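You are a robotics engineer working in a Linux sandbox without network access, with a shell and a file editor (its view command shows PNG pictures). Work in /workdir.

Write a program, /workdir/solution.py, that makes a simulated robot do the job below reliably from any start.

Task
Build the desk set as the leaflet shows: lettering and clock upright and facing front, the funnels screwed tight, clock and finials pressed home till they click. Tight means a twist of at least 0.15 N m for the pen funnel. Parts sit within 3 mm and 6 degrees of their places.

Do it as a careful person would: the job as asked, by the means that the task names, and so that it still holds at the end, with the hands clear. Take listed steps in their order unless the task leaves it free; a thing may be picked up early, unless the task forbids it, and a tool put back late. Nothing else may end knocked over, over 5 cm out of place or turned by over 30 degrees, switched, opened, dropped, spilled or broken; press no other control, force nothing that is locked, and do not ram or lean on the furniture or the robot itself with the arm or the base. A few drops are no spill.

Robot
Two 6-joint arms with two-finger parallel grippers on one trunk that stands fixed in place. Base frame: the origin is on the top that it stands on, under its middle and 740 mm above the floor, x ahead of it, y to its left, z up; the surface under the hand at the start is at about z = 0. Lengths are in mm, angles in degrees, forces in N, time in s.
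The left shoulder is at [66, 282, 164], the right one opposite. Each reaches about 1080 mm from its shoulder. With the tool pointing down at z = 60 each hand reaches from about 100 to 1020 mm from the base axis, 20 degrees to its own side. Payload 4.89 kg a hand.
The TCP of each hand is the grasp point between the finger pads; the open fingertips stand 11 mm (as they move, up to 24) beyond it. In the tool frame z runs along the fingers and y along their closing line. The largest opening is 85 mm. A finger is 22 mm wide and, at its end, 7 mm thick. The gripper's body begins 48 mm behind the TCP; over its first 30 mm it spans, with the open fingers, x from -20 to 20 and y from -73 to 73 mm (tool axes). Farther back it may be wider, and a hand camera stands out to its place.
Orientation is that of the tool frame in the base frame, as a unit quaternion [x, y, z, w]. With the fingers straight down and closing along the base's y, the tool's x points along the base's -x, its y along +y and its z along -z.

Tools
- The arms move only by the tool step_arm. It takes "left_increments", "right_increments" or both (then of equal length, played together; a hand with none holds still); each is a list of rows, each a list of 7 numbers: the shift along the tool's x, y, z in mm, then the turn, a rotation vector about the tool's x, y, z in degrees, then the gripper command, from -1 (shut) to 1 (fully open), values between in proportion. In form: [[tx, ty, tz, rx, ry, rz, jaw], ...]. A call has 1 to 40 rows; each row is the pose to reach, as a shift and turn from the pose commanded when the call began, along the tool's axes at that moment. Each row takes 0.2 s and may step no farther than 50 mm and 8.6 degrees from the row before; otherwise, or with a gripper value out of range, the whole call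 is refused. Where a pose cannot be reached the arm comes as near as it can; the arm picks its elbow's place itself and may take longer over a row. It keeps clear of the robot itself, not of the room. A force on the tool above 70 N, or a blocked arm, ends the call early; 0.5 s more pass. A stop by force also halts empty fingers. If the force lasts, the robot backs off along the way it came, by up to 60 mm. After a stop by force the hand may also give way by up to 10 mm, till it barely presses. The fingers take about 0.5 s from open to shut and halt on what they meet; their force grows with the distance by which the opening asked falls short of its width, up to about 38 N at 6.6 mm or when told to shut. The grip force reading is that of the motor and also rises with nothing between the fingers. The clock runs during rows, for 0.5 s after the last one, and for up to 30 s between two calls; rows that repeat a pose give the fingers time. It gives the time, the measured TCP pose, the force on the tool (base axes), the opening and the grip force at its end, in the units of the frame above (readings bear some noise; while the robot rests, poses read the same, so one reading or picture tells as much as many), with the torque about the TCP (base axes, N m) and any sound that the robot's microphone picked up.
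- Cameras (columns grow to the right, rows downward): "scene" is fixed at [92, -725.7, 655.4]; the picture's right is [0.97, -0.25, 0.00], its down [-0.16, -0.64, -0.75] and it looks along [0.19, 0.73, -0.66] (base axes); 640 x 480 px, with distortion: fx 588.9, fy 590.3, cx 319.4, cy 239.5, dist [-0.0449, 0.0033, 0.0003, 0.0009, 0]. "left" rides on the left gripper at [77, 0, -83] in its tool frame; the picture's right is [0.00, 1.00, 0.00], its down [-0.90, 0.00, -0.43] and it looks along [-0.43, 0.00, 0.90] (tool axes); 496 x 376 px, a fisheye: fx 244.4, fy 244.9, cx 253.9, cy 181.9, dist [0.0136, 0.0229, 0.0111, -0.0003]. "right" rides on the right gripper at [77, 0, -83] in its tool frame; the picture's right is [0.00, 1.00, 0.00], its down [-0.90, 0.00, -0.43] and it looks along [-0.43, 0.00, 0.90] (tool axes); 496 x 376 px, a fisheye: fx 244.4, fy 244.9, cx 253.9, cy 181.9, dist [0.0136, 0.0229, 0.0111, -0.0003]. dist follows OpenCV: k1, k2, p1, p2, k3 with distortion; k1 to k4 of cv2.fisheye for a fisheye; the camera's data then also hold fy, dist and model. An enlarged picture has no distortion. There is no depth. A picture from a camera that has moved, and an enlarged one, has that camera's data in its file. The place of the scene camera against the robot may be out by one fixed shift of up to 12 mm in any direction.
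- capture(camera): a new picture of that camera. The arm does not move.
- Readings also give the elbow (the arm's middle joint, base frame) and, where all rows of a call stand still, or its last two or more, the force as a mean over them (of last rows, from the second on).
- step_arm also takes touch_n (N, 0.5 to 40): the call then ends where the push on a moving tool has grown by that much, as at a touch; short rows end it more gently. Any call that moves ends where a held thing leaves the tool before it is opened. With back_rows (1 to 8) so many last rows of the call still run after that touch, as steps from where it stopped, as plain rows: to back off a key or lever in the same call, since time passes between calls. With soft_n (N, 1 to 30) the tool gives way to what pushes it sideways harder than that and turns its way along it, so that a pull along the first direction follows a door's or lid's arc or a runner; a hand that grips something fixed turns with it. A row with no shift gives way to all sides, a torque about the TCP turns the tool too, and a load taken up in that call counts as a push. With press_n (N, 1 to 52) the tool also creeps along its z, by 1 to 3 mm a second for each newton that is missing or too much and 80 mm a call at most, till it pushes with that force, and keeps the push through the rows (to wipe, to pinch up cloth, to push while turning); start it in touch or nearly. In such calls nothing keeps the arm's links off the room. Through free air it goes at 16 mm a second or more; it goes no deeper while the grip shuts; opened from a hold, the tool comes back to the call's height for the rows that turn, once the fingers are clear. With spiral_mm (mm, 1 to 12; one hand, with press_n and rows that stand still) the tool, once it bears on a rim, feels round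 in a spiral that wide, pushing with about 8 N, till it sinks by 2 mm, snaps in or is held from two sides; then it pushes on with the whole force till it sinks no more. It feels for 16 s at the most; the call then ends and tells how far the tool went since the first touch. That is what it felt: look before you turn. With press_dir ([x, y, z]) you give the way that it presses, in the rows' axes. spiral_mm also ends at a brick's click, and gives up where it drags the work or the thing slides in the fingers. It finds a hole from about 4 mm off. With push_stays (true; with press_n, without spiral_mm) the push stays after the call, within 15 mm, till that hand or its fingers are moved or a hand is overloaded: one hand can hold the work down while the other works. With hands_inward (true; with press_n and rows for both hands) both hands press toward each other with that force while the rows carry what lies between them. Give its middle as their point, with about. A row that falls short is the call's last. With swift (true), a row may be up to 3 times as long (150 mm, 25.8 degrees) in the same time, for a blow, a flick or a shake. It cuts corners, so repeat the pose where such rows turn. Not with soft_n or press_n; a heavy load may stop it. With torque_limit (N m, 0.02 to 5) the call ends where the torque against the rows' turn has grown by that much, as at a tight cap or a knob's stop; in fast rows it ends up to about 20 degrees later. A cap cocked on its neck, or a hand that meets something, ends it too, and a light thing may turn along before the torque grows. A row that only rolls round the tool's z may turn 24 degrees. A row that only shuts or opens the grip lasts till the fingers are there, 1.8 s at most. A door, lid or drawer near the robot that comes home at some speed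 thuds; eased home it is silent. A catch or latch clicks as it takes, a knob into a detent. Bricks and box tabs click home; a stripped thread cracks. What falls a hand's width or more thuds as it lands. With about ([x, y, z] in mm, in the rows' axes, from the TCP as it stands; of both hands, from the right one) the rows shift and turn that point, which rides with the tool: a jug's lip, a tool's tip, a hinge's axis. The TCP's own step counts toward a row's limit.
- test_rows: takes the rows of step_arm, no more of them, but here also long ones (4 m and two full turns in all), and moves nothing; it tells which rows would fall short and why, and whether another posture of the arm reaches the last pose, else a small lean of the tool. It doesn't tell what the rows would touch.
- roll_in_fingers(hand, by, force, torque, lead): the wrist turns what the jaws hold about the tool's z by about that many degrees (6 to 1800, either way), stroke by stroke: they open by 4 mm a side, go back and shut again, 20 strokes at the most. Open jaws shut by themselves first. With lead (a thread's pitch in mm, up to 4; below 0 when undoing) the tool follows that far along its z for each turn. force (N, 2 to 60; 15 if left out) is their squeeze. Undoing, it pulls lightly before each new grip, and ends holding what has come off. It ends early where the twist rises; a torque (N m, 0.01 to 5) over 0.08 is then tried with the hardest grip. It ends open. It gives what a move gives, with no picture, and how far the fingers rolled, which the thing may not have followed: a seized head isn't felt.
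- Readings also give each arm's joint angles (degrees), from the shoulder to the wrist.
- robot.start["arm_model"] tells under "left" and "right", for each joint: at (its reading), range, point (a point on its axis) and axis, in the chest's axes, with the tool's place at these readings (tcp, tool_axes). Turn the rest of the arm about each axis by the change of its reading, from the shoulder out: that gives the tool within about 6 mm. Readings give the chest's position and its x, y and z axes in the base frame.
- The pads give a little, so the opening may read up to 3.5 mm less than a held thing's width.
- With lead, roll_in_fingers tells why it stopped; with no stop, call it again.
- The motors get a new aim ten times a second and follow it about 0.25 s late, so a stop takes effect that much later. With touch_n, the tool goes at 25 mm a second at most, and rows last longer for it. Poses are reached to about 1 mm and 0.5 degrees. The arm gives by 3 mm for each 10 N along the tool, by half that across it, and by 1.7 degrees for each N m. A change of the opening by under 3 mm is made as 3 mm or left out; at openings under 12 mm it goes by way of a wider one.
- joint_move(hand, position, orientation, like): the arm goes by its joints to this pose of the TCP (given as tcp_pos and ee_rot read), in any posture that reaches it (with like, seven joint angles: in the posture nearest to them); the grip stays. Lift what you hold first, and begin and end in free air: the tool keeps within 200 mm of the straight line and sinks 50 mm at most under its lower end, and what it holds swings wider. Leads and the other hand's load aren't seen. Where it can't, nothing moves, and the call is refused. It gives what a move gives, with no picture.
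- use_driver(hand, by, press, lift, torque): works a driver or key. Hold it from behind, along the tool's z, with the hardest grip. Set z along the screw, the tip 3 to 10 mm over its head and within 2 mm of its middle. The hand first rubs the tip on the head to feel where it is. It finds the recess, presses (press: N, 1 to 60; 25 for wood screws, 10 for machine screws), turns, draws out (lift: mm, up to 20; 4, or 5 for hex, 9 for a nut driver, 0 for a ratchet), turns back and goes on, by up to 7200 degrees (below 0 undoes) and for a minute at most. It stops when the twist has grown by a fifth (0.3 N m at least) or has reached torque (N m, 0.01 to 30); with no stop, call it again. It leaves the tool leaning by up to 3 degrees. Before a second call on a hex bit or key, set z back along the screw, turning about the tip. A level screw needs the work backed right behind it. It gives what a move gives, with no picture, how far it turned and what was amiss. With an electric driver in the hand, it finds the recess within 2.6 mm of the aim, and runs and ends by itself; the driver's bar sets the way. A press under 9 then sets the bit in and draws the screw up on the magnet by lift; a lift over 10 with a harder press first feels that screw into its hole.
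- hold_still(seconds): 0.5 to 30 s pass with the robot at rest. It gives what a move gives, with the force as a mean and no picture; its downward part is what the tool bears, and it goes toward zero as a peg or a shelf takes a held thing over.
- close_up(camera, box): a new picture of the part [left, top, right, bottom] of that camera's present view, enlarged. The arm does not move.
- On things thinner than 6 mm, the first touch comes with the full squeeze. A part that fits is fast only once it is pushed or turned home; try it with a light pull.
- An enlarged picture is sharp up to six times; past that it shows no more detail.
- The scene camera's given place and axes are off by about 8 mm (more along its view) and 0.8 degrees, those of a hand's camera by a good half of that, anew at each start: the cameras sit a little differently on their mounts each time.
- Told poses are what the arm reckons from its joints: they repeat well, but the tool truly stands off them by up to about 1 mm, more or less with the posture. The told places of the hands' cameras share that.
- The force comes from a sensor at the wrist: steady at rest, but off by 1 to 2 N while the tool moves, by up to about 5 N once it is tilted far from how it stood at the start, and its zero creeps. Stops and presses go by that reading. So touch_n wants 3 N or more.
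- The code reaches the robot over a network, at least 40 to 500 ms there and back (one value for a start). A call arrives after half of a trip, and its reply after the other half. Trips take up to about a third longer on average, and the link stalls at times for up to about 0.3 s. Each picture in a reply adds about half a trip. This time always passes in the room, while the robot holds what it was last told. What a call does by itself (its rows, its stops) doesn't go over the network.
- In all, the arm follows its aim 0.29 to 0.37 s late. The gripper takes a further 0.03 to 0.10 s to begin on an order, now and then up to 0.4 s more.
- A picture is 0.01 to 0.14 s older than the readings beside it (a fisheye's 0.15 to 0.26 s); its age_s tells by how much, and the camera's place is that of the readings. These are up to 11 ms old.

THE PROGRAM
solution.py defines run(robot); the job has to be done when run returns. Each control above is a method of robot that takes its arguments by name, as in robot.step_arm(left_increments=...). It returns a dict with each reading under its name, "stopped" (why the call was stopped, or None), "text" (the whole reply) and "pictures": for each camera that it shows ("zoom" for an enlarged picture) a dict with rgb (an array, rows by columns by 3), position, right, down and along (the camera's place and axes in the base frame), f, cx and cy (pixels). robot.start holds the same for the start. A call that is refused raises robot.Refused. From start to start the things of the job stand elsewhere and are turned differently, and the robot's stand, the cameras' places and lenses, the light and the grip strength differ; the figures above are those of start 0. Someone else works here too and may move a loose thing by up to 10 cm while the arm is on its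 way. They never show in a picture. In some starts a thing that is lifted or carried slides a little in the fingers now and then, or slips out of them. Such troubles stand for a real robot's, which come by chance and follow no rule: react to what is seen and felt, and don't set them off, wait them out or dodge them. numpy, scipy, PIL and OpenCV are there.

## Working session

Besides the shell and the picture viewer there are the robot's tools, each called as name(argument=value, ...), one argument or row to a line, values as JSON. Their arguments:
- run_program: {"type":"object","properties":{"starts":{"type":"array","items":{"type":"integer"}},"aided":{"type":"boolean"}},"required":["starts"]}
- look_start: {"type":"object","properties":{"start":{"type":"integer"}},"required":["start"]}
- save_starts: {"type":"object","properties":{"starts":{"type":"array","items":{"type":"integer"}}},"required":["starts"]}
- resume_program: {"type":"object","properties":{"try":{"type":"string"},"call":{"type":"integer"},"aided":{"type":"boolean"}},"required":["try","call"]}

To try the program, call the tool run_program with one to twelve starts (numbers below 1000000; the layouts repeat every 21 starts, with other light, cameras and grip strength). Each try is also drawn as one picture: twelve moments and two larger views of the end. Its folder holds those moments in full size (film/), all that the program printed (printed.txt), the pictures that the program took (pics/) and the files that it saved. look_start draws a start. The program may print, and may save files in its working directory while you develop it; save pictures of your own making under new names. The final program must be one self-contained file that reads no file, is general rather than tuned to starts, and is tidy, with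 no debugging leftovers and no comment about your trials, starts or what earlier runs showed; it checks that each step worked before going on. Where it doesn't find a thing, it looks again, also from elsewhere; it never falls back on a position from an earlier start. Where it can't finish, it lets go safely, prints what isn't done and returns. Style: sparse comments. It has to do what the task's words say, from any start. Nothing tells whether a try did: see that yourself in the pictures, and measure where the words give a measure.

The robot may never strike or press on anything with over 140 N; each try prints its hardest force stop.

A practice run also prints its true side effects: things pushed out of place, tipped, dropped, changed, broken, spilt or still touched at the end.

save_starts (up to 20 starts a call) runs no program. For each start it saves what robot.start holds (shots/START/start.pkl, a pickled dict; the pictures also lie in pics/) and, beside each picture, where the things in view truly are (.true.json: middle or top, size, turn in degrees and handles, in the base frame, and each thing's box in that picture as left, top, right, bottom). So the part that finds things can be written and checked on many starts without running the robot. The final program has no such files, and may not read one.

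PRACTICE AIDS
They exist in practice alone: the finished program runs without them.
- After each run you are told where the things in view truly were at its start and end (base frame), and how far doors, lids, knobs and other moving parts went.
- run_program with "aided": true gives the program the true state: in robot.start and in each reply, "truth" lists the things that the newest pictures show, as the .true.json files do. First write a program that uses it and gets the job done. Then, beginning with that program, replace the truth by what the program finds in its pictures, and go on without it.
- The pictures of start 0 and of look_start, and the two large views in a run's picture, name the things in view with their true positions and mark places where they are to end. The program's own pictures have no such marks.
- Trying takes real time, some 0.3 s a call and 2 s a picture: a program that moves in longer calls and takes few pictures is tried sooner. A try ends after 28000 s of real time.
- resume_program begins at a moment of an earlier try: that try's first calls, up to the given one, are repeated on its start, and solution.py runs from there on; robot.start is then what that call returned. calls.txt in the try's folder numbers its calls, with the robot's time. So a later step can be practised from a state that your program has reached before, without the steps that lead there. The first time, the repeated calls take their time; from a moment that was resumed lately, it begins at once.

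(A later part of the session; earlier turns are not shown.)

```bash
cd /workdir && grep -n -B22 -A26 "does not go in" runs/042_start18/log.txt | cut -c1-220; cat runs/042_start18/printed.txt
```

```text
26- 216   base [-0.19 -0.16  0.06  0.01  0.    0.03] share 0.84
27- 219   above [ 0.71 -0.15 -0.16  0.16 -0.13  0.2 ]
28- 220   above [-0.5  -0.13 -0.06  0.16 -0.13 -0.28]
29- 223   slid None False short 0.46 [-0.18 -0.09 -0.46 -0.02  0.02 -0.37] F [-0.4 -0.6  9.2] 
30- 227   verify clock case [ 0.26 -0.5  -0.95 -0.23 -0.    0.29] share 0.93 cover 0.88
31- 227 ckpt 105 clock
32- 243   examined clock left [1.0] [ 0.49 -0.22  0.13]
33- 243   at [250.62 -37.39   9.12] axis [-0. -0.  1.] yaw 32.2 share 0.99 True
34- 243 clock left cost 41 tilt 42 to place
35- 252   pre-grasp [ 0.47  0.33  0.    0.01 -0.03  0.01] share 1.00
36- 256   feel None left 0.39 off [ 0.04 -0.16 -0.39  0.09  0.39  0.24] F [-2.3  0.8 -3.4] 
37- 258   width 44.8 37.7 F [-2.5  1.1 -3.6]
38- 261 ckpt 118 held clock
39- 265   load [ 1.43  0.2   1.29  1.99 -1.9  -1.87] shares [ 0.81  0.87 15.  ] 44.4
40- 265   base [ 1.32  0.16 -0.74 -0.02 -0.02  0.06] share 0.85
41- 265   host [ 0.02  0.07 -0.23 -0.03 -0.17 -1.04] share 0.85
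42- 269   load [ 0.01  0.   -0.01  0.04  0.03 -0.05] shares [ 0.88  0.8  15.  ] 44.4
43- 269   base [-0.67 -0.17  0.02 -0.02 -0.01  0.17] share 0.68
44- 269   host [ 0.5   0.11 -0.13  0.17 -0.05 -0.99] share 0.85
45- 282   above [ 0.24  0.13 -0.42  0.21 -0.09  0.07]
46- 283   above [-0.28 -0.1   0.42  0.1   0.34 -0.12]
47- 286   entered short 4.65 1.2102418569259181
48: 289 Trying again: the clock does not go in.
49- 290 ckpt 134 clock
50- 290 ckpt 134 held clock
51- 307   load [-0.02 -0.    0.04 -0.04  0.07  0.03] shares [ 0.98  0.89 15.  ] 44.4
52- 307   base [ 0.21  0.06  0.01 -0.01 -0.   -0.14] share 0.74
53- 307   host [ 0.06  0.3  -0.04 -0.12 -0.21 -1.22] share 0.88
54- 314   load [-0.02 -0.   -0.03  0.09  0.03 -0.09] shares [ 0.89  0.81 15.  ] 44.4
55- 314   base [-0.41  1.23 -0.33 -0.01 -0.02  0.23] share 0.67
56- 314   host [ 0.9   0.07  0.21  0.21 -0.04 -1.09] share 0.86
57- 326   above [-0.47  0.11 -0.44  0.44  0.08  0.09]
58- 328   above [ 0.77 -0.61 -0.04 -0.01 -0.16 -0.39]
59- 331   entered short 0.14 0.8584401240334025
60- 334   squeeze short 1.36 5.61017083604514 3.4056249023716885 
61- 336   squeeze short 0.75 8.552579621829471 5.62557778240524 
62- 338   squeeze short 0.75 12.180266096943473 9.382884152100951 
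63- 340   squeeze short 0.44 17.11420186631813 14.483618032478436 
64- 342     reply heard snap
65- 342     reply heard snap
66- 342   squeeze short -0.39 21.751719630108255 19.13654274262866 snap
67- 345   eased short 0.45 2.9514514084435213 1.3705553786593383
68- 350   verify clock [-0.09  0.16  1.08 -0.59  1.66  1.3 ] share 0.84 cover 0.19
69- 363   base [-0.67 -0.1   0.26  0.    0.   -0.33] share 0.95
70- 363   verify cased clock [ 0.07 -0.31 -0.47 -0.34 -0.01  0.01] share 0.72 cover 0.21
71- 363 ckpt 165 pillar
72- 378   examined pillar left [np.float64(0.88)] [ 0.56 -0.09 -0.21]
73- 378   marks [0.28 0.05 0.21 3.53]
74- 378   at [273.29  87.3   50.89] axis [-0.   -0.02  1.  ] yaw 167.3 share 0.90 False
 289 Trying again: the clock does not go in.
1179 The desk set is built.
```

View /workdir/runs/042_start18/film.png

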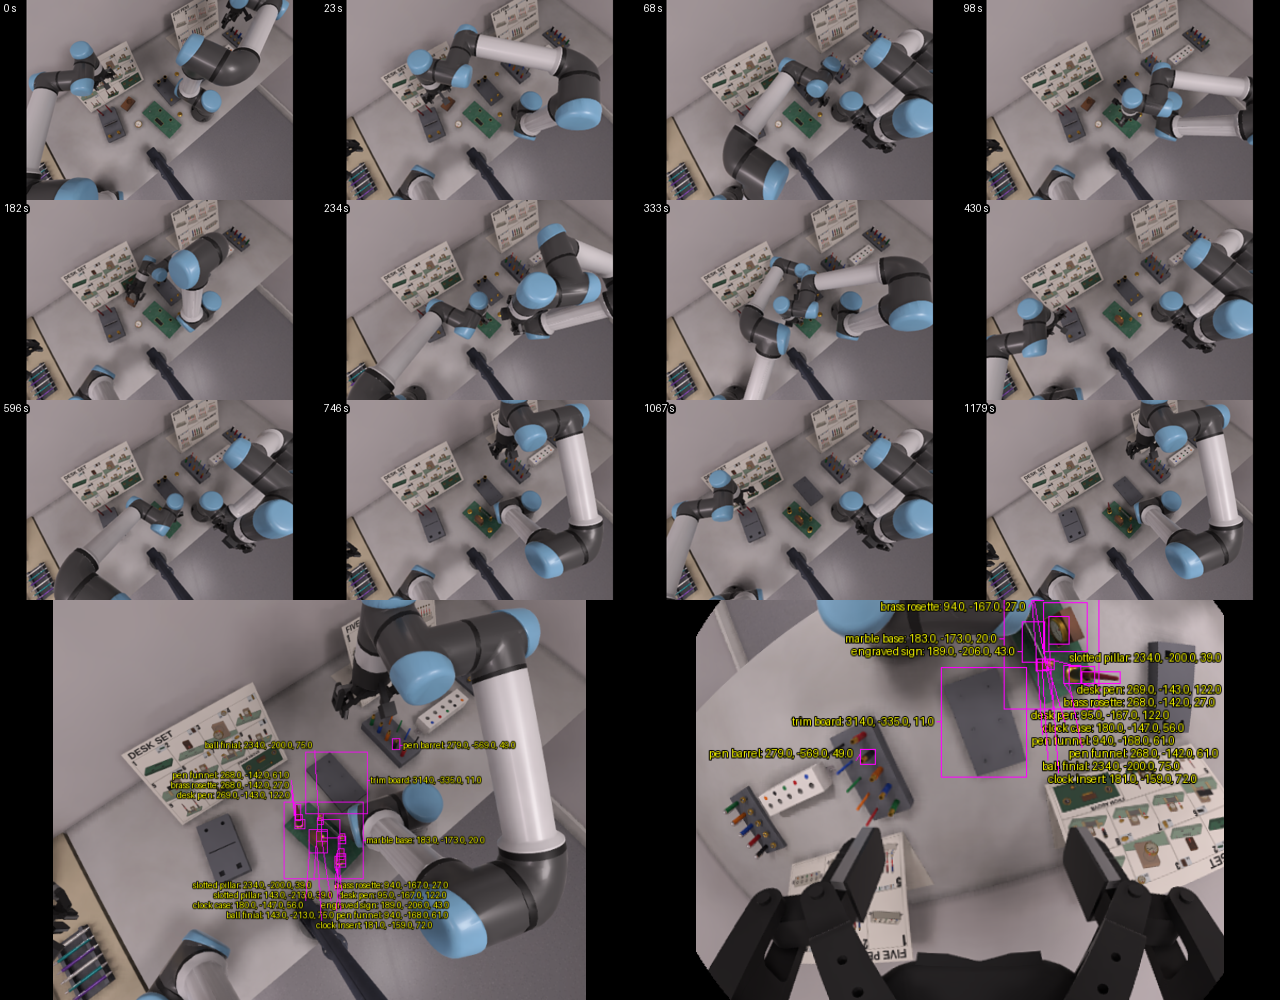

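run_program(
  starts=[19,33,58,45,27,28,30,36],
)

```text
start 19: the program ran to its end; ended at 1398 s after 603 calls; force stops 0; side effects: none; picture: runs/043_start19/film.png
truly, at the start (base frame, mm): marble base middle [190.0, -119.0, 20.0], turned 9.0 degrees; brass rosette middle [412.0, -445.0, 5.0], turned 137.0 degrees; desk pen middle [316.0, 68.0, 81.0], turned -128.0 degrees; slotted pillar middle [199.0, 162.0, 51.0], turned -128.0 degrees; brass rosette middle [410.0, -367.0, 5.0], turned 9.0 degrees; desk pen middle [284.0, 24.0, 81.0], turned -128.0 degrees; slotted pillar middle [164.0, 118.0, 51.0], turned 142.0 degrees; engraved sign middle [241.0, 94.0, 41.0], turned -128.0 degrees; clock case middle [404.0, -175.0, 11.0], turned -179.0 degrees; pen funnel middle [343.0, -266.0, 42.0], turned -88.0 degrees; ball finial middle [203.0, -271.0, 25.0], turned -88.0 degrees; pen funnel middle [345.0, -322.0, 42.0], turned -88.0 degrees; ball finial middle [199.0, -315.0, 19.0], turned 58.0 degrees; clock insert middle [414.0, -60.0, 9.0], turned 114.0 degrees; desk set leaflet middle [577.0, -147.0, 133.0], turned -92.0 degrees; pen barrel middle [399.0, -569.0, 49.0], turned -90.0 degrees
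truly, at the end (base frame, mm): marble base middle [189.0, -118.0, 20.0], turned 9.0 degrees; brass rosette middle [100.0, -114.0, 27.0], turned -142.0 degrees; desk pen middle [275.0, -87.0, 122.0], turned -140.0 degrees; slotted pillar middle [240.0, -144.0, 39.0], turned -171.0 degrees; brass rosette middle [274.0, -85.0, 27.0], turned 62.0 degrees; desk pen middle [98.0, -114.0, 122.0], turned -156.0 degrees; slotted pillar middle [150.0, -159.0, 39.0], turned 9.0 degrees; engraved sign middle [195.0, -152.0, 43.0], turned 9.0 degrees; clock case middle [186.0, -92.0, 56.0], turned 9.0 degrees; pen funnel middle [100.0, -114.0, 61.0], turned -131.0 degrees; ball finial middle [150.0, -159.0, 75.0], turned -135.0 degrees; pen funnel middle [273.0, -86.0, 61.0], turned -115.0 degrees; ball finial middle [240.0, -144.0, 75.0], turned 22.0 degrees; clock insert middle [188.0, -103.0, 72.0], turned 9.0 degrees; trim board middle [278.0, -293.0, 11.0], turned -88.0 degrees; pen barrel middle [279.0, -569.0, 49.0], turned -90.0 degrees
 554 Trying again: the finial did not click.
 573 Trying again: the finial did not click.
 586 Trying again: the finial had to be put down.
 692 Trying again: the seat of the finial is not where it was.
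1398 The desk set is built.

start 33: the program ran to its end; ended at 2176 s after 760 calls; force stops 0; side effects: none; picture: runs/043_start33/film.png
truly, at the start (base frame, mm): marble base middle [290.0, -61.0, 20.0], turned 95.0 degrees; brass rosette middle [132.0, -289.0, 5.0], turned 156.0 degrees; desk pen middle [251.0, 184.0, 81.0], turned -107.0 degrees; slotted pillar middle [108.0, 231.0, 51.0], turned -107.0 degrees; brass rosette middle [257.0, -237.0, 17.0], turned 10.0 degrees; desk pen middle [237.0, 132.0, 81.0], turned -107.0 degrees; slotted pillar middle [92.0, 177.0, 51.0], turned 163.0 degrees; engraved sign middle [171.0, 182.0, 41.0], turned -107.0 degrees; clock case middle [87.0, -158.0, 11.0], turned -85.0 degrees; pen funnel middle [335.0, -236.0, 23.0], turned -50.0 degrees; ball finial middle [194.0, -257.0, 25.0], turned -90.0 degrees; pen funnel middle [334.0, -313.0, 42.0], turned -90.0 degrees; ball finial middle [185.0, -296.0, 19.0], turned -23.0 degrees; clock insert middle [370.0, -395.0, 9.0], turned 66.0 degrees; desk set leaflet middle [531.0, 44.0, 133.0], turned -82.0 degrees; pen barrel middle [349.0, -519.0, 49.0], turned -90.0 degrees
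truly, at the end (base frame, mm): marble base middle [289.0, -62.0, 20.0], turned 95.0 degrees; brass rosette middle [280.0, -151.0, 27.0], turned -177.0 degrees; desk pen middle [266.0, 23.0, 122.0], turned -131.0 degrees; slotted pillar middle [327.0, -105.0, 39.0], turned 95.0 degrees; brass rosette middle [264.0, 24.0, 27.0], turned 44.0 degrees; desk pen middle [280.0, -152.0, 122.0], turned -129.0 degrees; slotted pillar middle [319.0, -13.0, 39.0], turned -84.0 degrees; engraved sign middle [323.0, -59.0, 43.0], turned 95.0 degrees; clock case middle [264.0, -64.0, 56.0], turned 95.0 degrees; pen funnel middle [264.0, 25.0, 61.0], turned -136.0 degrees; ball finial middle [327.0, -105.0, 75.0], turned -65.0 degrees; pen funnel middle [279.0, -151.0, 61.0], turned -113.0 degrees; ball finial middle [319.0, -13.0, 75.0], turned -130.0 degrees; clock insert middle [275.0, -63.0, 72.0], turned 95.0 degrees; pen barrel middle [269.0, -519.0, 49.0], turned -90.0 degrees; pen barrel middle [309.0, -519.0, 49.0], turned -90.0 degrees
 193 Trying again: the clock case slid in the fingers.
 454 Trying again: the pillar did not come with the fingers.
 468 Trying again: the pillar is not where it was.
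 620 Trying again: the pillar did not come with the fingers.
 627 Trying again: the pillar is not where it was.
 851 Trying again: the pillar slipped.
1227 Trying again: a finger met something at the finial.
2176 The desk set is built.

start 58: the program ran to its end; ended at 1356 s after 559 calls; force stops 0; side effects: none; picture: runs/043_start58/film.png
truly, at the start (base frame, mm): marble base middle [147.0, 172.0, 20.0], turned -155.0 degrees; brass rosette middle [380.0, 136.0, 5.0], turned 100.0 degrees; desk pen middle [367.0, 485.0, 81.0], turned -52.0 degrees; slotted pillar middle [247.0, 394.0, 51.0], turned -52.0 degrees; brass rosette middle [190.0, -40.0, 5.0], turned 45.0 degrees; desk pen middle [401.0, 444.0, 81.0], turned -52.0 degrees; slotted pillar middle [282.0, 350.0, 51.0], turned -142.0 degrees; engraved sign middle [324.0, 419.0, 41.0], turned -52.0 degrees; clock case middle [179.0, -167.0, 11.0], turned 44.0 degrees; pen funnel middle [417.0, 4.0, 42.0], turned -94.0 degrees; ball finial middle [277.0, 13.0, 25.0], turned -94.0 degrees; pen funnel middle [424.0, -60.0, 23.0], turned 121.0 degrees; ball finial middle [287.0, -44.0, 19.0], turned 147.0 degrees; clock insert middle [531.0, 470.0, 9.0], turned 164.0 degrees; desk set rack middle [324.0, 419.0, 18.0], turned -52.0 degrees; desk set leaflet middle [615.0, 61.0, 133.0], turned -91.0 degrees
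truly, at the end (base frame, mm): marble base middle [146.0, 172.0, 20.0], turned -178.0 degrees; brass rosette middle [235.0, 157.0, 27.0], turned 117.0 degrees; desk pen middle [59.0, 149.0, 122.0], turned -161.0 degrees; slotted pillar middle [99.0, 204.0, 39.0], turned 2.0 degrees; brass rosette middle [59.0, 151.0, 27.0], turned 45.0 degrees; desk pen middle [236.0, 157.0, 122.0], turned -103.0 degrees; slotted pillar middle [191.0, 207.0, 39.0], turned -178.0 degrees; engraved sign middle [145.0, 206.0, 43.0], turned -178.0 degrees; clock case middle [147.0, 146.0, 56.0], turned -178.0 degrees; pen funnel middle [235.0, 157.0, 61.0], turned -90.0 degrees; ball finial middle [191.0, 207.0, 75.0], turned -98.0 degrees; pen funnel middle [59.0, 151.0, 61.0], turned -60.0 degrees; ball finial middle [99.0, 204.0, 75.0], turned 60.0 degrees; clock insert middle [147.0, 158.0, 72.0], turned -178.0 degrees; pen refill middle [279.0, -322.0, 55.0], turned -90.0 degrees; pen refill middle [319.0, -322.0, 55.0], turned -90.0 degrees
 387 Trying again: the clock slid in the fingers.
1356 The desk set is built.

start 45: the program ran to its end; ended at 1420 s after 506 calls; force stops 0; side effects: none; picture: runs/043_start45/film.png
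truly, at the start (base frame, mm): marble base middle [135.0, -31.0, 20.0], turned 86.0 degrees; brass rosette middle [448.0, -120.0, 5.0], turned 38.0 degrees; desk pen middle [350.0, 237.0, 81.0], turned -98.0 degrees; slotted pillar middle [202.0, 260.0, 51.0], turned -98.0 degrees; brass rosette middle [265.0, -367.0, 5.0], turned 14.0 degrees; desk pen middle [344.0, 183.0, 81.0], turned -98.0 degrees; slotted pillar middle [194.0, 204.0, 51.0], turned 172.0 degrees; engraved sign middle [272.0, 222.0, 41.0], turned -98.0 degrees; clock case middle [271.0, 68.0, 11.0], turned 5.0 degrees; pen funnel middle [384.0, -207.0, 42.0], turned -90.0 degrees; ball finial middle [259.0, -210.0, 19.0], turned 22.0 degrees; pen funnel middle [384.0, -263.0, 42.0], turned -90.0 degrees; ball finial middle [244.0, -263.0, 25.0], turned -90.0 degrees; clock insert middle [386.0, 68.0, 9.0], turned 61.0 degrees; desk set leaflet middle [614.0, 36.0, 133.0], turned -93.0 degrees; pen barrel middle [399.0, -469.0, 49.0], turned -90.0 degrees
truly, at the end (base frame, mm): marble base middle [135.0, -31.0, 20.0], turned 86.0 degrees; brass rosette middle [112.0, -118.0, 27.0], turned 14.0 degrees; desk pen middle [121.0, 59.0, 122.0], turned -141.0 degrees; slotted pillar middle [172.0, 13.0, 39.0], turned -94.0 degrees; brass rosette middle [123.0, 58.0, 27.0], turned 21.0 degrees; desk pen middle [111.0, -119.0, 122.0], turned -154.0 degrees; slotted pillar middle [166.0, -79.0, 39.0], turned 86.0 degrees; engraved sign middle [169.0, -33.0, 43.0], turned 86.0 degrees; clock case middle [108.0, -29.0, 56.0], turned 86.0 degrees; pen funnel middle [111.0, -118.0, 61.0], turned -130.0 degrees; ball finial middle [172.0, 13.0, 75.0], turned 166.0 degrees; pen funnel middle [123.0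, 58.0, 61.0], turned -58.0 degrees; ball finial middle [166.0, -79.0, 75.0], turned -97.0 degrees; clock insert middle [120.0, -30.0, 72.0], turned 86.0 degrees; pen barrel middle [279.0, -469.0, 49.0], turned -90.0 degrees; pen barrel middle [319.0, -469.0, 49.0], turned -90.0 degrees
1420 The desk set is built.

start 27: the program ran to its end; ended at 1174 s after 512 calls; force stops 0; side effects: none; picture: runs/043_start27/film.png
truly, at the start (base frame, mm): marble base middle [275.0, -20.0, 20.0], turned -90.0 degrees; brass rosette middle [155.0, -130.0, 5.0], turned 92.0 degrees; desk pen middle [401.0, 274.0, 81.0], turned -73.0 degrees; slotted pillar middle [256.0, 233.0, 51.0], turned -73.0 degrees; brass rosette middle [392.0, -376.0, 5.0], turned 126.0 degrees; desk pen middle [418.0, 223.0, 81.0], turned -73.0 degrees; slotted pillar middle [273.0, 179.0, 51.0], turned -163.0 degrees; engraved sign middle [336.0, 228.0, 41.0], turned -73.0 degrees; clock case middle [420.0, -10.0, 11.0], turned 101.0 degrees; pen funnel middle [419.0, -218.0, 42.0], turned -86.0 degrees; ball finial middle [294.0, -235.0, 20.0], turned 37.0 degrees; pen funnel middle [422.0, -274.0, 42.0], turned -86.0 degrees; ball finial middle [283.0, -284.0, 25.0], turned -86.0 degrees; clock insert middle [139.0, -38.0, 9.0], turned 92.0 degrees; desk set leaflet middle [613.0, -106.0, 133.0], turned -86.0 degrees; pen barrel middle [399.0, -469.0, 49.0], turned -90.0 degrees
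truly, at the end (base frame, mm): marble base middle [274.0, -20.0, 20.0], turned -90.0 degrees; brass rosette middle [292.0, 68.0, 27.0], turned 115.0 degrees; desk pen middle [293.0, -109.0, 122.0], turned -120.0 degrees; slotted pillar middle [239.0, -66.0, 39.0], turned 90.0 degrees; brass rosette middle [291.0, -109.0, 27.0], turned 125.0 degrees; desk pen middle [294.0, 67.0, 122.0], turned -105.0 degrees; slotted pillar middle [240.0, 26.0, 39.0], turned -90.0 degrees; engraved sign middle [239.0, -20.0, 43.0], turned -90.0 degrees; clock case middle [300.0, -20.0, 56.0], turned -89.0 degrees; pen funnel middle [292.0, 68.0, 61.0], turned -67.0 degrees; ball finial middle [239.0, -66.0, 75.0], turned 53.0 degrees; pen funnel middle [291.0, -108.0, 61.0], turned -85.0 degrees; ball finial middle [240.0, 26.0, 75.0], turned -54.0 degrees; clock insert middle [288.0, -20.0, 72.0], turned -89.0 degrees; pen barrel middle [279.0, -469.0, 49.0], turned -90.0 degrees; pen barrel middle [319.0, -469.0, 49.0], turned -90.0 degrees
 244 Trying again: the clock has moved.
1174 The desk set is built.

start 28: the program ran to its end; ended at 1202 s after 527 calls; force stops 0; side effects: none; picture: runs/043_start28/film.png
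truly, at the start (base frame, mm): marble base middle [227.0, -90.0, 20.0], turned -90.0 degrees; brass rosette middle [115.0, -100.0, 5.0], turned 110.0 degrees; desk pen middle [255.0, 218.0, 81.0], turned -68.0 degrees; slotted pillar middle [115.0, 164.0, 51.0], turned -68.0 degrees; brass rosette middle [153.0, -367.0, 5.0], turned -88.0 degrees; desk pen middle [277.0, 168.0, 81.0], turned -68.0 degrees; slotted pillar middle [136.0, 112.0, 51.0], turned -158.0 degrees; engraved sign middle [195.0, 166.0, 41.0], turned -68.0 degrees; clock case middle [385.0, -118.0, 11.0], turned 26.0 degrees; pen funnel middle [370.0, -282.0, 42.0], turned -87.0 degrees; ball finial middle [231.0, -291.0, 25.0], turned -87.0 degrees; pen funnel middle [374.0, -338.0, 42.0], turned -87.0 degrees; ball finial middle [226.0, -363.0, 19.0], turned -172.0 degrees; clock insert middle [370.0, 26.0, 9.0], turned 120.0 degrees; desk set leaflet middle [560.0, -67.0, 133.0], turned -91.0 degrees; pen leaflet middle [536.0, -770.0, 133.0], turned -90.0 degrees
truly, at the end (base frame, mm): marble base middle [226.0, -91.0, 20.0], turned -90.0 degrees; brass rosette middle [243.0, -2.0, 27.0], turned 122.0 degrees; desk pen middle [243.0, -178.0, 122.0], turned -104.0 degrees; slotted pillar middle [192.0, -137.0, 39.0], turned 91.0 degrees; brass rosette middle [244.0, -179.0, 27.0], turned 125.0 degrees; desk pen middle [243.0, -4.0, 122.0], turned -89.0 degrees; slotted pillar middle [192.0, -46.0, 39.0], turned -90.0 degrees; engraved sign middle [192.0, -92.0, 43.0], turned -90.0 degrees; clock case middle [252.0, -91.0, 56.0], turned -89.0 degrees; pen funnel middle [244.0, -3.0, 61.0], turned -75.0 degrees; ball finial middle [192.0, -46.0, 75.0], turned -82.0 degrees; pen funnel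 middle [245.0, -179.0, 61.0], turned -129.0 degrees; ball finial middle [192.0, -137.0, 75.0], turned 29.0 degrees; clock insert middle [241.0, -92.0, 72.0], turned -89.0 degrees; pen barrel middle [269.0, -519.0, 49.0], turned -90.0 degrees; pen barrel middle [309.0, -519.0, 49.0], turned -90.0 degrees
 167 Trying again: the clock case slid in the fingers.
 205 Trying again: the clock case does not go in.
 239 Trying again: the clock case does not go in.
1202 The desk set is built.

start 30: the program ran to its end; ended at 927 s after 424 calls; force stops 0; side effects: none; picture: runs/043_start30/film.png
truly, at the start (base frame, mm): marble base middle [293.0, 10.0, 20.0], turned -86.0 degrees; brass rosette middle [406.0, -114.0, 5.0], turned -29.0 degrees; desk pen middle [340.0, 287.0, 81.0], turned -76.0 degrees; slotted pillar middle [194.0, 252.0, 51.0], turned -76.0 degrees; brass rosette middle [128.0, -51.0, 5.0], turned 174.0 degrees; desk pen middle [355.0, 235.0, 81.0], turned -76.0 degrees; slotted pillar middle [208.0, 198.0, 51.0], turned -166.0 degrees; engraved sign middle [274.0, 243.0, 41.0], turned -76.0 degrees; clock case middle [154.0, 40.0, 11.0], turned 15.0 degrees; pen funnel middle [346.0, -196.0, 42.0], turned -103.0 degrees; ball finial middle [210.0, -164.0, 25.0], turned -103.0 degrees; pen funnel middle [318.0, -260.0, 23.0], turned -59.0 degrees; ball finial middle [197.0, -219.0, 25.0], turned -103.0 degrees; clock insert middle [420.0, -29.0, 9.0], turned 105.0 degrees; desk set leaflet middle [595.0, 43.0, 133.0], turned -83.0 degrees; pen barrel middle [399.0, -419.0, 49.0], turned -90.0 degrees
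truly, at the end (base frame, mm): marble base middle [293.0, 10.0, 20.0], turned -86.0 degrees; brass rosette middle [406.0, -114.0, 5.0], turned -29.0 degrees; desk pen middle [340.0, 287.0, 81.0], turned -76.0 degrees; slotted pillar middle [262.0, -38.0, 39.0], turned 94.0 degrees; brass rosette middle [128.0, -51.0, 5.0], turned 174.0 degrees; desk pen middle [355.0, 235.0, 81.0], turned -76.0 degrees; slotted pillar middle [256.0, 54.0, 39.0], turned -86.0 degrees; engraved sign middle [130.0, 102.0, 17.0], turned -87.0 degrees; clock case middle [319.0, 11.0, 56.0], turned -87.0 degrees; pen funnel middle [346.0, -196.0, 42.0], turned -103.0 degrees; ball finial middle [210.0, -164.0, 25.0], turned -103.0 degrees; pen funnel middle [318.0, -260.0, 23.0], turned -59.0 degrees; ball finial middle [197.0, -219.0, 25.0], turned -103.0 degrees; clock insert middle [307.0, 11.0, 72.0], turned -87.0 degrees; pen barrel middle [279.0, -419.0, 49.0], turned -90.0 degrees; pen barrel middle [319.0, -419.0, 49.0], turned -90.0 degrees
 280 Trying again: the clock did not come with the fingers.
 392 Trying again: the clock did not come with the fingers.
 670 Trying again: the sign slid in the fingers.
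 721 Trying again: the sign does not go down.
 800 Trying again: the sign does not go down.
 851 Trying again: the sign does not go down.
 897 Trying again: the sign does not go down.
 903 Trying again: the sign slid in the fingers.
 909 Trying again: the sign slid in the fingers.
 927 Not done: sign, finial, finial, rosette, rosette, funnel, funnel, pen, pen.

start 36: the program ran to its end; ended at 1227 s after 518 calls; force stops 0; side effects: none; picture: runs/043_start36/film.png
truly, at the start (base frame, mm): marble base middle [160.0, 33.0, 20.0], turned 112.0 degrees; brass rosette middle [356.0, -277.0, 5.0], turned 33.0 degrees; desk pen middle [344.0, 262.0, 81.0], turned -98.0 degrees; slotted pillar middle [188.0, 266.0, 51.0], turned -90.0 degrees; brass rosette middle [51.0, -158.0, 5.0], turned 80.0 degrees; desk pen middle [340.0, 209.0, 81.0], turned -90.0 degrees; slotted pillar middle [188.0, 210.0, 51.0], turned 180.0 degrees; engraved sign middle [263.0, 237.0, 41.0], turned -90.0 degrees; clock case middle [348.0, 9.0, 11.0], turned -91.0 degrees; pen funnel middle [340.0, -152.0, 42.0], turned -90.0 degrees; ball finial middle [200.0, -151.0, 25.0], turned -90.0 degrees; pen funnel middle [359.0, -191.0, 23.0], turned 148.0 degrees; ball finial middle [200.0, -207.0, 25.0], turned -90.0 degrees; clock insert middle [256.0, 357.0, 9.0], turned 22.0 degrees; pen barrel middle [349.0, -419.0, 49.0], turned -90.0 degrees; pen refill middle [349.0, -472.0, 55.0], turned -90.0 degrees
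truly, at the end (base frame, mm): marble base middle [160.0, 33.0, 20.0], turned 112.0 degrees; brass rosette middle [177.0, -56.0, 27.0], turned 28.0 degrees; desk pen middle [109.0, 108.0, 122.0], turned -148.0 degrees; slotted pillar middle [174.0, 88.0, 39.0], turned -68.0 degrees; brass rosette middle [110.0, 107.0, 26.0], turned 82.0 degrees; desk pen middle [177.0, -57.0, 122.0], turned -142.0 degrees; slotted pillar middle [209.0, 3.0, 39.0], turned 111.0 degrees; engraved sign middle [191.0, 45.0, 43.0], turned 113.0 degrees; clock case middle [136.0, 22.0, 56.0], turned 113.0 degrees; pen funnel middle [177.0, -56.0, 61.0], turned -86.0 degrees; ball finial middle [209.0, 3.0, 75.0], turned -87.0 degrees; pen funnel middle [110.0, 107.0, 61.0], turned 126.0 degrees; ball finial middle [174.0, 88.0, 75.0], turned -69.0 degrees; clock insert middle [147.0, 27.0, 72.0], turned 113.0 degrees; pen barrel middle [269.0, -419.0, 49.0], turned -90.0 degrees; pen barrel middle [309.0, -419.0, 49.0], turned -90.0 degrees
 335 Trying again: the clock slid in the fingers.
1226 The desk set is built.
```

```bash
cd /workdir; sed -n '/ckpt .* sign/,$p' runs/043_start30/log.txt | cut -c1-190 | head -120; ./py dev/show.py 043_start30 | tr '\n' ' ' | cut -c1-3000
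```

```text
 598 ckpt 239 sign
 612   examined sign right [np.float64(0.68)] [ 0.93  1.14 -0.45]
 612   marks [1.5 0. ]
 612   at [274.88 242.63  41.04] axis [ 0. -0.  1.] yaw -76.0 share 0.98 False
 612 sign right cost 6 tilt 0 to place
 619   pre-grasp [ 0.04 -0.61  0.47  0.25 -0.01 -0.01] share 0.98
 624   feel None left 0.54 off [ 0.04  0.31 -0.53 -0.13  0.07  0.35] F [ 0.9 -0.5  0.8] 
 626   width 1.9 24.0 F [-0.2 -0.6  0.7]
 629 ckpt 252 held sign
 632   base [-0.11  0.34 -0.12 -0.    0.   -0.14] share 0.87
 632   host [ 0.19 -0.13 -0.07 -0.01 -0.05 -0.31] share 0.74
 632   host [ 0.03  0.1   0.   -0.12 -0.1  -0.05] share 0.73
 635   load [ 0.18 -0.74 -0.   -0.   -0.   -0.  ] shares [1.  0.9 6. ] 1.9
 635   base [-0.15 -0.26 -0.29 -0.01  0.01  0.06] share 0.84
 635   host [ 0.13 -0.14 -0.11  0.   -0.34 -0.42] share 0.75
 635   host [ 0.09  0.02  0.   -0.19 -0.23  0.12] share 0.76
 642   feel stopped in row 19 (right hand): the force on the tool changed by as much as was asked; the commanded pose now lies on the row's line, as far along as the tool got left 15.80 off 
 644   gauge -0.20411009123822055
 648   load [ 0.05 -0.08  0.    0.    0.   -0.  ] shares [0.86 0.75 6.  ] 1.9
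 648   base [ 0.34 -0.    0.13  0.    0.    0.04] share 0.94
 648   host [ 0.05 -0.15 -0.19  0.06 -0.37 -0.47] share 0.78
 648   host [ 0.12 -0.42  0.01 -0.34 -0.23 -0.15] share 0.48
 648   corner -1 0 [-41.81   0.09   1.83]
 652   dip stopped in row 10  [-42.25   0.37  -0.37] [0.5 0.  1.1] [ 0.03  0.1  -0.01]
 654   load [ 0.32 -0.02  0.    0.    0.01  0.  ] shares [0.72 0.68 6.  ] 1.9
 654   base [-0.29  0.14  0.01  0.    0.   -0.02] share 0.80
 654   host [ 0.08 -0.16 -0.17  0.02 -0.4  -0.49] share 0.76
 654   host [ 0.11 -0.45  0.02 -0.34 -0.22 -0.19] share 0.48
 654   corner -1 0.55 [-39.92   0.07   1.76]
 656   load [-0.18  0.    0.    0.    0.01  0.  ] shares [0.77 0.74 6.  ] 1.9
 656   base [ 0.23  0.01 -0.02  0.    0.    0.02] share 0.95
 656   host [ 0.04 -0.2  -0.19 -0.05 -0.38 -0.43] share 0.76
 656   host [ 0.02 -0.12  0.01 -0.22 -0.08  0.02] share 0.42
 656   corner -1 0.55 [-41.54   0.69   1.98]
 660   dip stopped in row 10  [-41.71   0.72  -0.57] [0.2 0.3 1. ] [0.01 0.04 0.01]
 662   load [-0.11  0.    0.    0.    0.01  0.  ] shares [0.81 0.7  6.  ] 1.9
 662   base [-0.08 -0.21  0.02  0.    0.    0.  ] share 0.96
 662   host [ 0.05 -0.17 -0.2   0.01 -0.42 -0.51] share 0.76
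 662   host [ 0.12 -0.52  0.02 -0.37 -0.22 -0.21] share 0.48
 662   corner -1 -0.55 [-40.64  -0.25   1.99]
 665   load [ 0.    0.    0.    0.    0.01 -0.  ] shares [0.78 0.72 6.  ] 1.9
 665   base [ 0.07 -0.06  0.04  0.    0.   -0.01] share 0.95
 665   host [ 0.06 -0.13 -0.2   0.04 -0.41 -0.48] share 0.76
 665   host [ 0.11 -0.43  0.02 -0.32 -0.21 -0.16] share 0.48
 665   corner -1 -0.55 [-40.73  -0.2    1.55]
 668   load [ 1.62  0.16 -0.27  0.    4.52  0.  ] shares [0.71 0.75 6.  ] 1.9
 670 Trying again: the sign slid in the fingers.
 672 ckpt 277 sign
 672 ckpt 277 held sign
 674   base [ 0.1   0.4  -0.03 -0.    0.   -0.11] share 0.83
 674   host [ 0.15 -0.11 -0.05  0.   -0.17 -0.3 ] share 0.77
 674   host [ 0.01  0.09  0.01 -0.13 -0.08  0.09] share 0.74
 676   load [ 0.02  0.06  0.   -0.   -0.01  0.  ] shares [0.87 0.85 6.  ] 1.9
 676   base [-0.29 -0.2  -0.2  -0.    0.01  0.08] share 0.85
 676   host [ 0.05 -0.14 -0.09  0.03 -0.37 -0.36] share 0.76
 676   host [ 0.05 -0.53  0.02 -0.23 -0.1  -0.47] share 0.58
 684   feel stopped in row 21 (right hand): the force on the tool changed by as much as was asked; the commanded pose now lies on the row's line, as far along as the tool got left 16.24 off 
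 686   gauge 0.24099875420840533
 690   load [-0.05  0.   -0.   -0.   -0.    0.  ] shares [0.8  0.74 6.  ] 1.9
 690   base [ 0.12 -0.13  0.11  0.    0.    0.02] share 0.98
 690   host [ 0.02 -0.1  -0.16  0.08 -0.43 -0.45] share 0.76
 690   host [ 0.07 -0.52  0.02 -0.35 -0.11 -0.35] share 0.62
 690   corner -1 0 [-40.59   0.31   2.83]
 692   load [ 0.04 -0.01  0.    0.   -0.    0.  ] shares [0.86 0.79 6.  ] 1.9
 692   base [ 0.18  0.13  0.1   0.    0.01 -0.01] share 0.94
 692   host [-0.01 -0.14 -0.17  0.05 -0.42 -0.5 ] share 0.75
 692   host [ 0.04 -0.41  0.02 -0.21 -0.08 -0.33] share 0.53
 692   corner -1 0 [-40.94  -0.51   1.63]
 695   load [-0.22  0.01  0.   -0.   -0.02  0.  ] shares [0.9  0.82 6.  ] 1.9
 695   base [-0.03 -0.08  0.05  0.    0.    0.  ] share 0.96
 695   host [-0.04 -0.2  -0.19 -0.01 -0.38 -0.44] share 0.78
 695   host [ 0.08 -0.46  0.02 -0.38 -0.12 -0.26] share 0.60
 695   corner -1 0 [-41.36   0.19   2.14]
 699   dip None [-40.98  -0.03  -4.16] [0.6 0.3 0.4] [ 0.01  0.09 -0.01]
 703   base [-0.11  0.27  0.2   0.   -0.    0.03] share 0.84
 703   host [-0.03 -0.13 -0.23  0.03 -0.56 -0.45] share 0.77
 703   host [ 0.04 -0.32  0.02 -0.26 -0.1  -0.23] share 0.61
 703   corner 1 0 [42.18 -0.38  1.65]
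 706   base [-0.    0.02 -0.14  0.    0.    0.01] share 0.87
 706   host [ 0.16 -0.03 -0.33  0.07 -1.18 -0.33] share 0.76
 706   host [ 0.04 -0.32  0.02 -0.26 -0.1  -0.22] share 0.61
 706   corner 1 0 [41.43 -1.06  2.11]
 708   base [ 0.25  0.05  0.05  0.    0.   -0.01] share 0.93
 708   host [ 0.14 -0.13 -0.35  0.01 -1.22 -0.33] share 0.78
 708   host [ 0.05 -0.32  0.02 -0.25 -0.1  -0.22] share 0.61
 708   corner 1 0 [41.29  0.32  1.61]
 712   dip None [41.88  0.73 -3.  ] [ 0.5 -0.1  0.2] [0.01 0.04 0.02]
 718   down [ -0.74   1.54 -28.72   0.01  -0.9    0.01] [0.3 0.3 0.2]
 721 Trying again: the sign does not go down.
 722 ckpt 307 sign
 722 ckpt 307 held sign
 724   base [-0.54 -0.09 -0.01 -0.    0.   -0.1 ] share 0.91
 724   host [ 0.12 -0.03 -0.05  0.02 -0.11 -0.09] share 0.75
 724   host [-0.11  0.07  0.02 -0.13 -0.07 -0.37] share 0.75
 727   load [ 0.97  0.03  0.   -0.   -0.01  0.  ] shares [0.87 0.85 6.  ] 1.9
 727   base [ 0.14 -0.23 -0.25 -0.    0.01  0.06] share 0.97
 727   host [ 0.05 -0.02 -0.1   0.06 -0.37 -0.23] share 0.73
 727   host [-0.11 -0.29  0.03 -0.1   0.07 -0.74] share 0.53
 735   feel stopped in row 22 (right hand): the force on the tool changed by as much as was asked; the commanded pose now lies on the row's line, as far along as the tool got left 15.06 off 
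 737   gauge -0.9408141212346894
 741   load [-0.06  0.03  0.   -0.   -0.02 -0.  ] shares [0.82 0.74 6.  ] 1.9
 741   base [0.22 0.08 0.16 0.   0.   0.03] share 0.96
 741   host [-0.06 -0.21 -0.17 -0.06 -0.34 -0.25] share 0.75
 741   host [-0.06 -0.22  0.03 -0.1   0.03 -0.73] share 0.54
 741   corner -1 0 [-41.17   0.03   1.66]
 745   dip None [-41.08  -0.08  -3.24] [0.7 0.2 0.3] [-0.02  0.1  -0.02]
 748   base [-0.15  0.07  0.01  0.    0.    0.01] share 0.81
 748   host [-0.03 -0.02 -0.19  0.14 -0.39 -0.35] share 0.74
 748   host [-0.1  -0.2   0.03 -0.11  0.06 -0.72] share 0.57
 748   corner 1 0 [41.98  0.19  2.01]
 752   dip stopped in row 12  [41.29  0.16 -0.86] [ 0.1 -0.2  2.7] [-0.12  0.01 -0.03]
 754   base [ 0.17  0.11  0.12  0.   -0.    0.02] share 0.87
 754   host [-0.04 -0.12 -0.17  0.   -0.37 -0.27] share 0.75
 754   host [-0.1  -0.21  0.03 -0.13  0.06 -0.72] share 0.57
 754   corner 1 0.55 [41.53  1.05  1.02]
 757   base [ 0.22 -0.15 -0.12  0.    0.   -0.01] share 0.98
 757   host [-0.03 -0.02 -0.19  0.09 -0.42 -0.27] share 0.75
 757   host [-0.1  -0.2   0.03 -0.11  0.06 -0.73] share 0.57
 757   corner 1 0.55 [41.6   0.33  2.01]
 761   dip stopped in row 13  [41.28  0.31 -0.99] [0.8 0.1 2.9] [-0.17  0.12 -0.03]
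 ['000 survey', '001 survey', '002 survey', '003 survey', '004 survey', '005 survey', '006 survey', '007 survey', '008 survey', '009 survey', '010 survey', '011 survey', '012 survey', '013 survey', '014 survey', '015 survey', '016 survey', '017 survey', '018 clock case', '019 clock case', '020 clock case pre', '021 clock case lay', '022 clock case', '023 clock case', '024 clock case pre', '025 clock case seat', '026 clock case near', '027 clock case done', '028 clock', '029 clock', '030 clock pre', '031 clock', '032 clock', '033 clock pre', '034 clock lay', '035 clock', '036 clock', '037 clock pre', '038 clock', '039 clock', '040 clock pre', '041 clock seat', '042 clock near', '043 clock done', '044 cased clock done', '045 pillar', '046 pillar', '047 pillar pre', '048 pillar seat', '049 pillar near', '050 pillar done', '051 pillar', '052 pillar', '053 pillar pre', '054 pillar seat', '055 pillar near', '056 pillar done', '057 sign', '058 sign', '059 sign pre', '060 sign seat', '061 sign near', '062 sign corner', '063 sign corner', '064 sign corner', '065 sign corner', '066 sign corner', '067 sign seat', '068 sign near', '069 sign corner', '070 sign corner', '071 sign corner', '072 sign corner', '073 sign corner', '074 sign corner', '075 sign seat', '076 sign near', '077 sign corner', '078 sign corner', '079 sign corner', '080 sign corner', '081 sign corner', '082 sign corner', '083 sign corner', '084 sign corner', '085 sign corner', '086 sign corner', '087 sign corner', '088 sign corner', '089 sign seat', '090 sign near', '091 sign corner', '092 sign corner', '093 sign corner', '094 sign corner', '095 sign corner', '096 sign corner', '097 sign seat', '098 sign near', '099 sign corner', '100 sign corner', '101 sign corner', '102 sign corner', '103 sign seat', '104 sign seat']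 
```

```bash
cd /workdir && cat dev/show.py | head -40; ./py dev/show.py 043_start30 61,62,65,66,68,71,74,76,77 
```

```text
from load import *
KINDS={k.name:k for k in vars(S).values() if isinstance(k,Kind)}
def things_of(v):
    out=[]
    for n,T,sunk,held in v.extra['things']:
        t=Thing(KINDS[n],T,sunk); t.isheld=held; t.oriented=True; out.append(t)
    return out
def pic(v,lines=True):
    im=np.ascontiguousarray(np.uint8(np.clip(v.balanced*170,0,255)))
    if lines:
        ts=[t for t in things_of(v) if t.kind not in (RACK,BOARD,NEXT_DOOR,LEAFLET) and v.shows(t.middle,-100)]
        for t in ts:
            for piece,P,at,n,_ in outline(v,v.camera,t.T,t,(np.zeros(im.shape[:2],np.uint8),)*2):
                for a in at[::2]: cv2.circle(im,np.int32(a*8).tolist(),5,(0,255,255),-1,cv2.LINE_AA,3)
    return im
if __name__=='__main__':
    V,H=load(sys.argv[1] if sys.argv[1].endswith('pkl') else glob.glob(f'/workdir/runs/{sys.argv[1]}*')[0]+'/x.pkl')
    if len(sys.argv)<3: print(list(V)); sys.exit()
    ks=list(V); sel=[]
    for a in sys.argv[2].split(','):
        if '-' in a: x,y=a.split('-'); sel+=ks[int(x):int(y)+1]
        else: sel.append(ks[int(a)])
    lines=not(len(sys.argv)>3 and sys.argv[3]=='raw')
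    mont([pic(V[k],lines) for k in sel],'/tmp/o.png',cols=min(len(sel),3 if len(sel)<10 else 4),names=sel)
```

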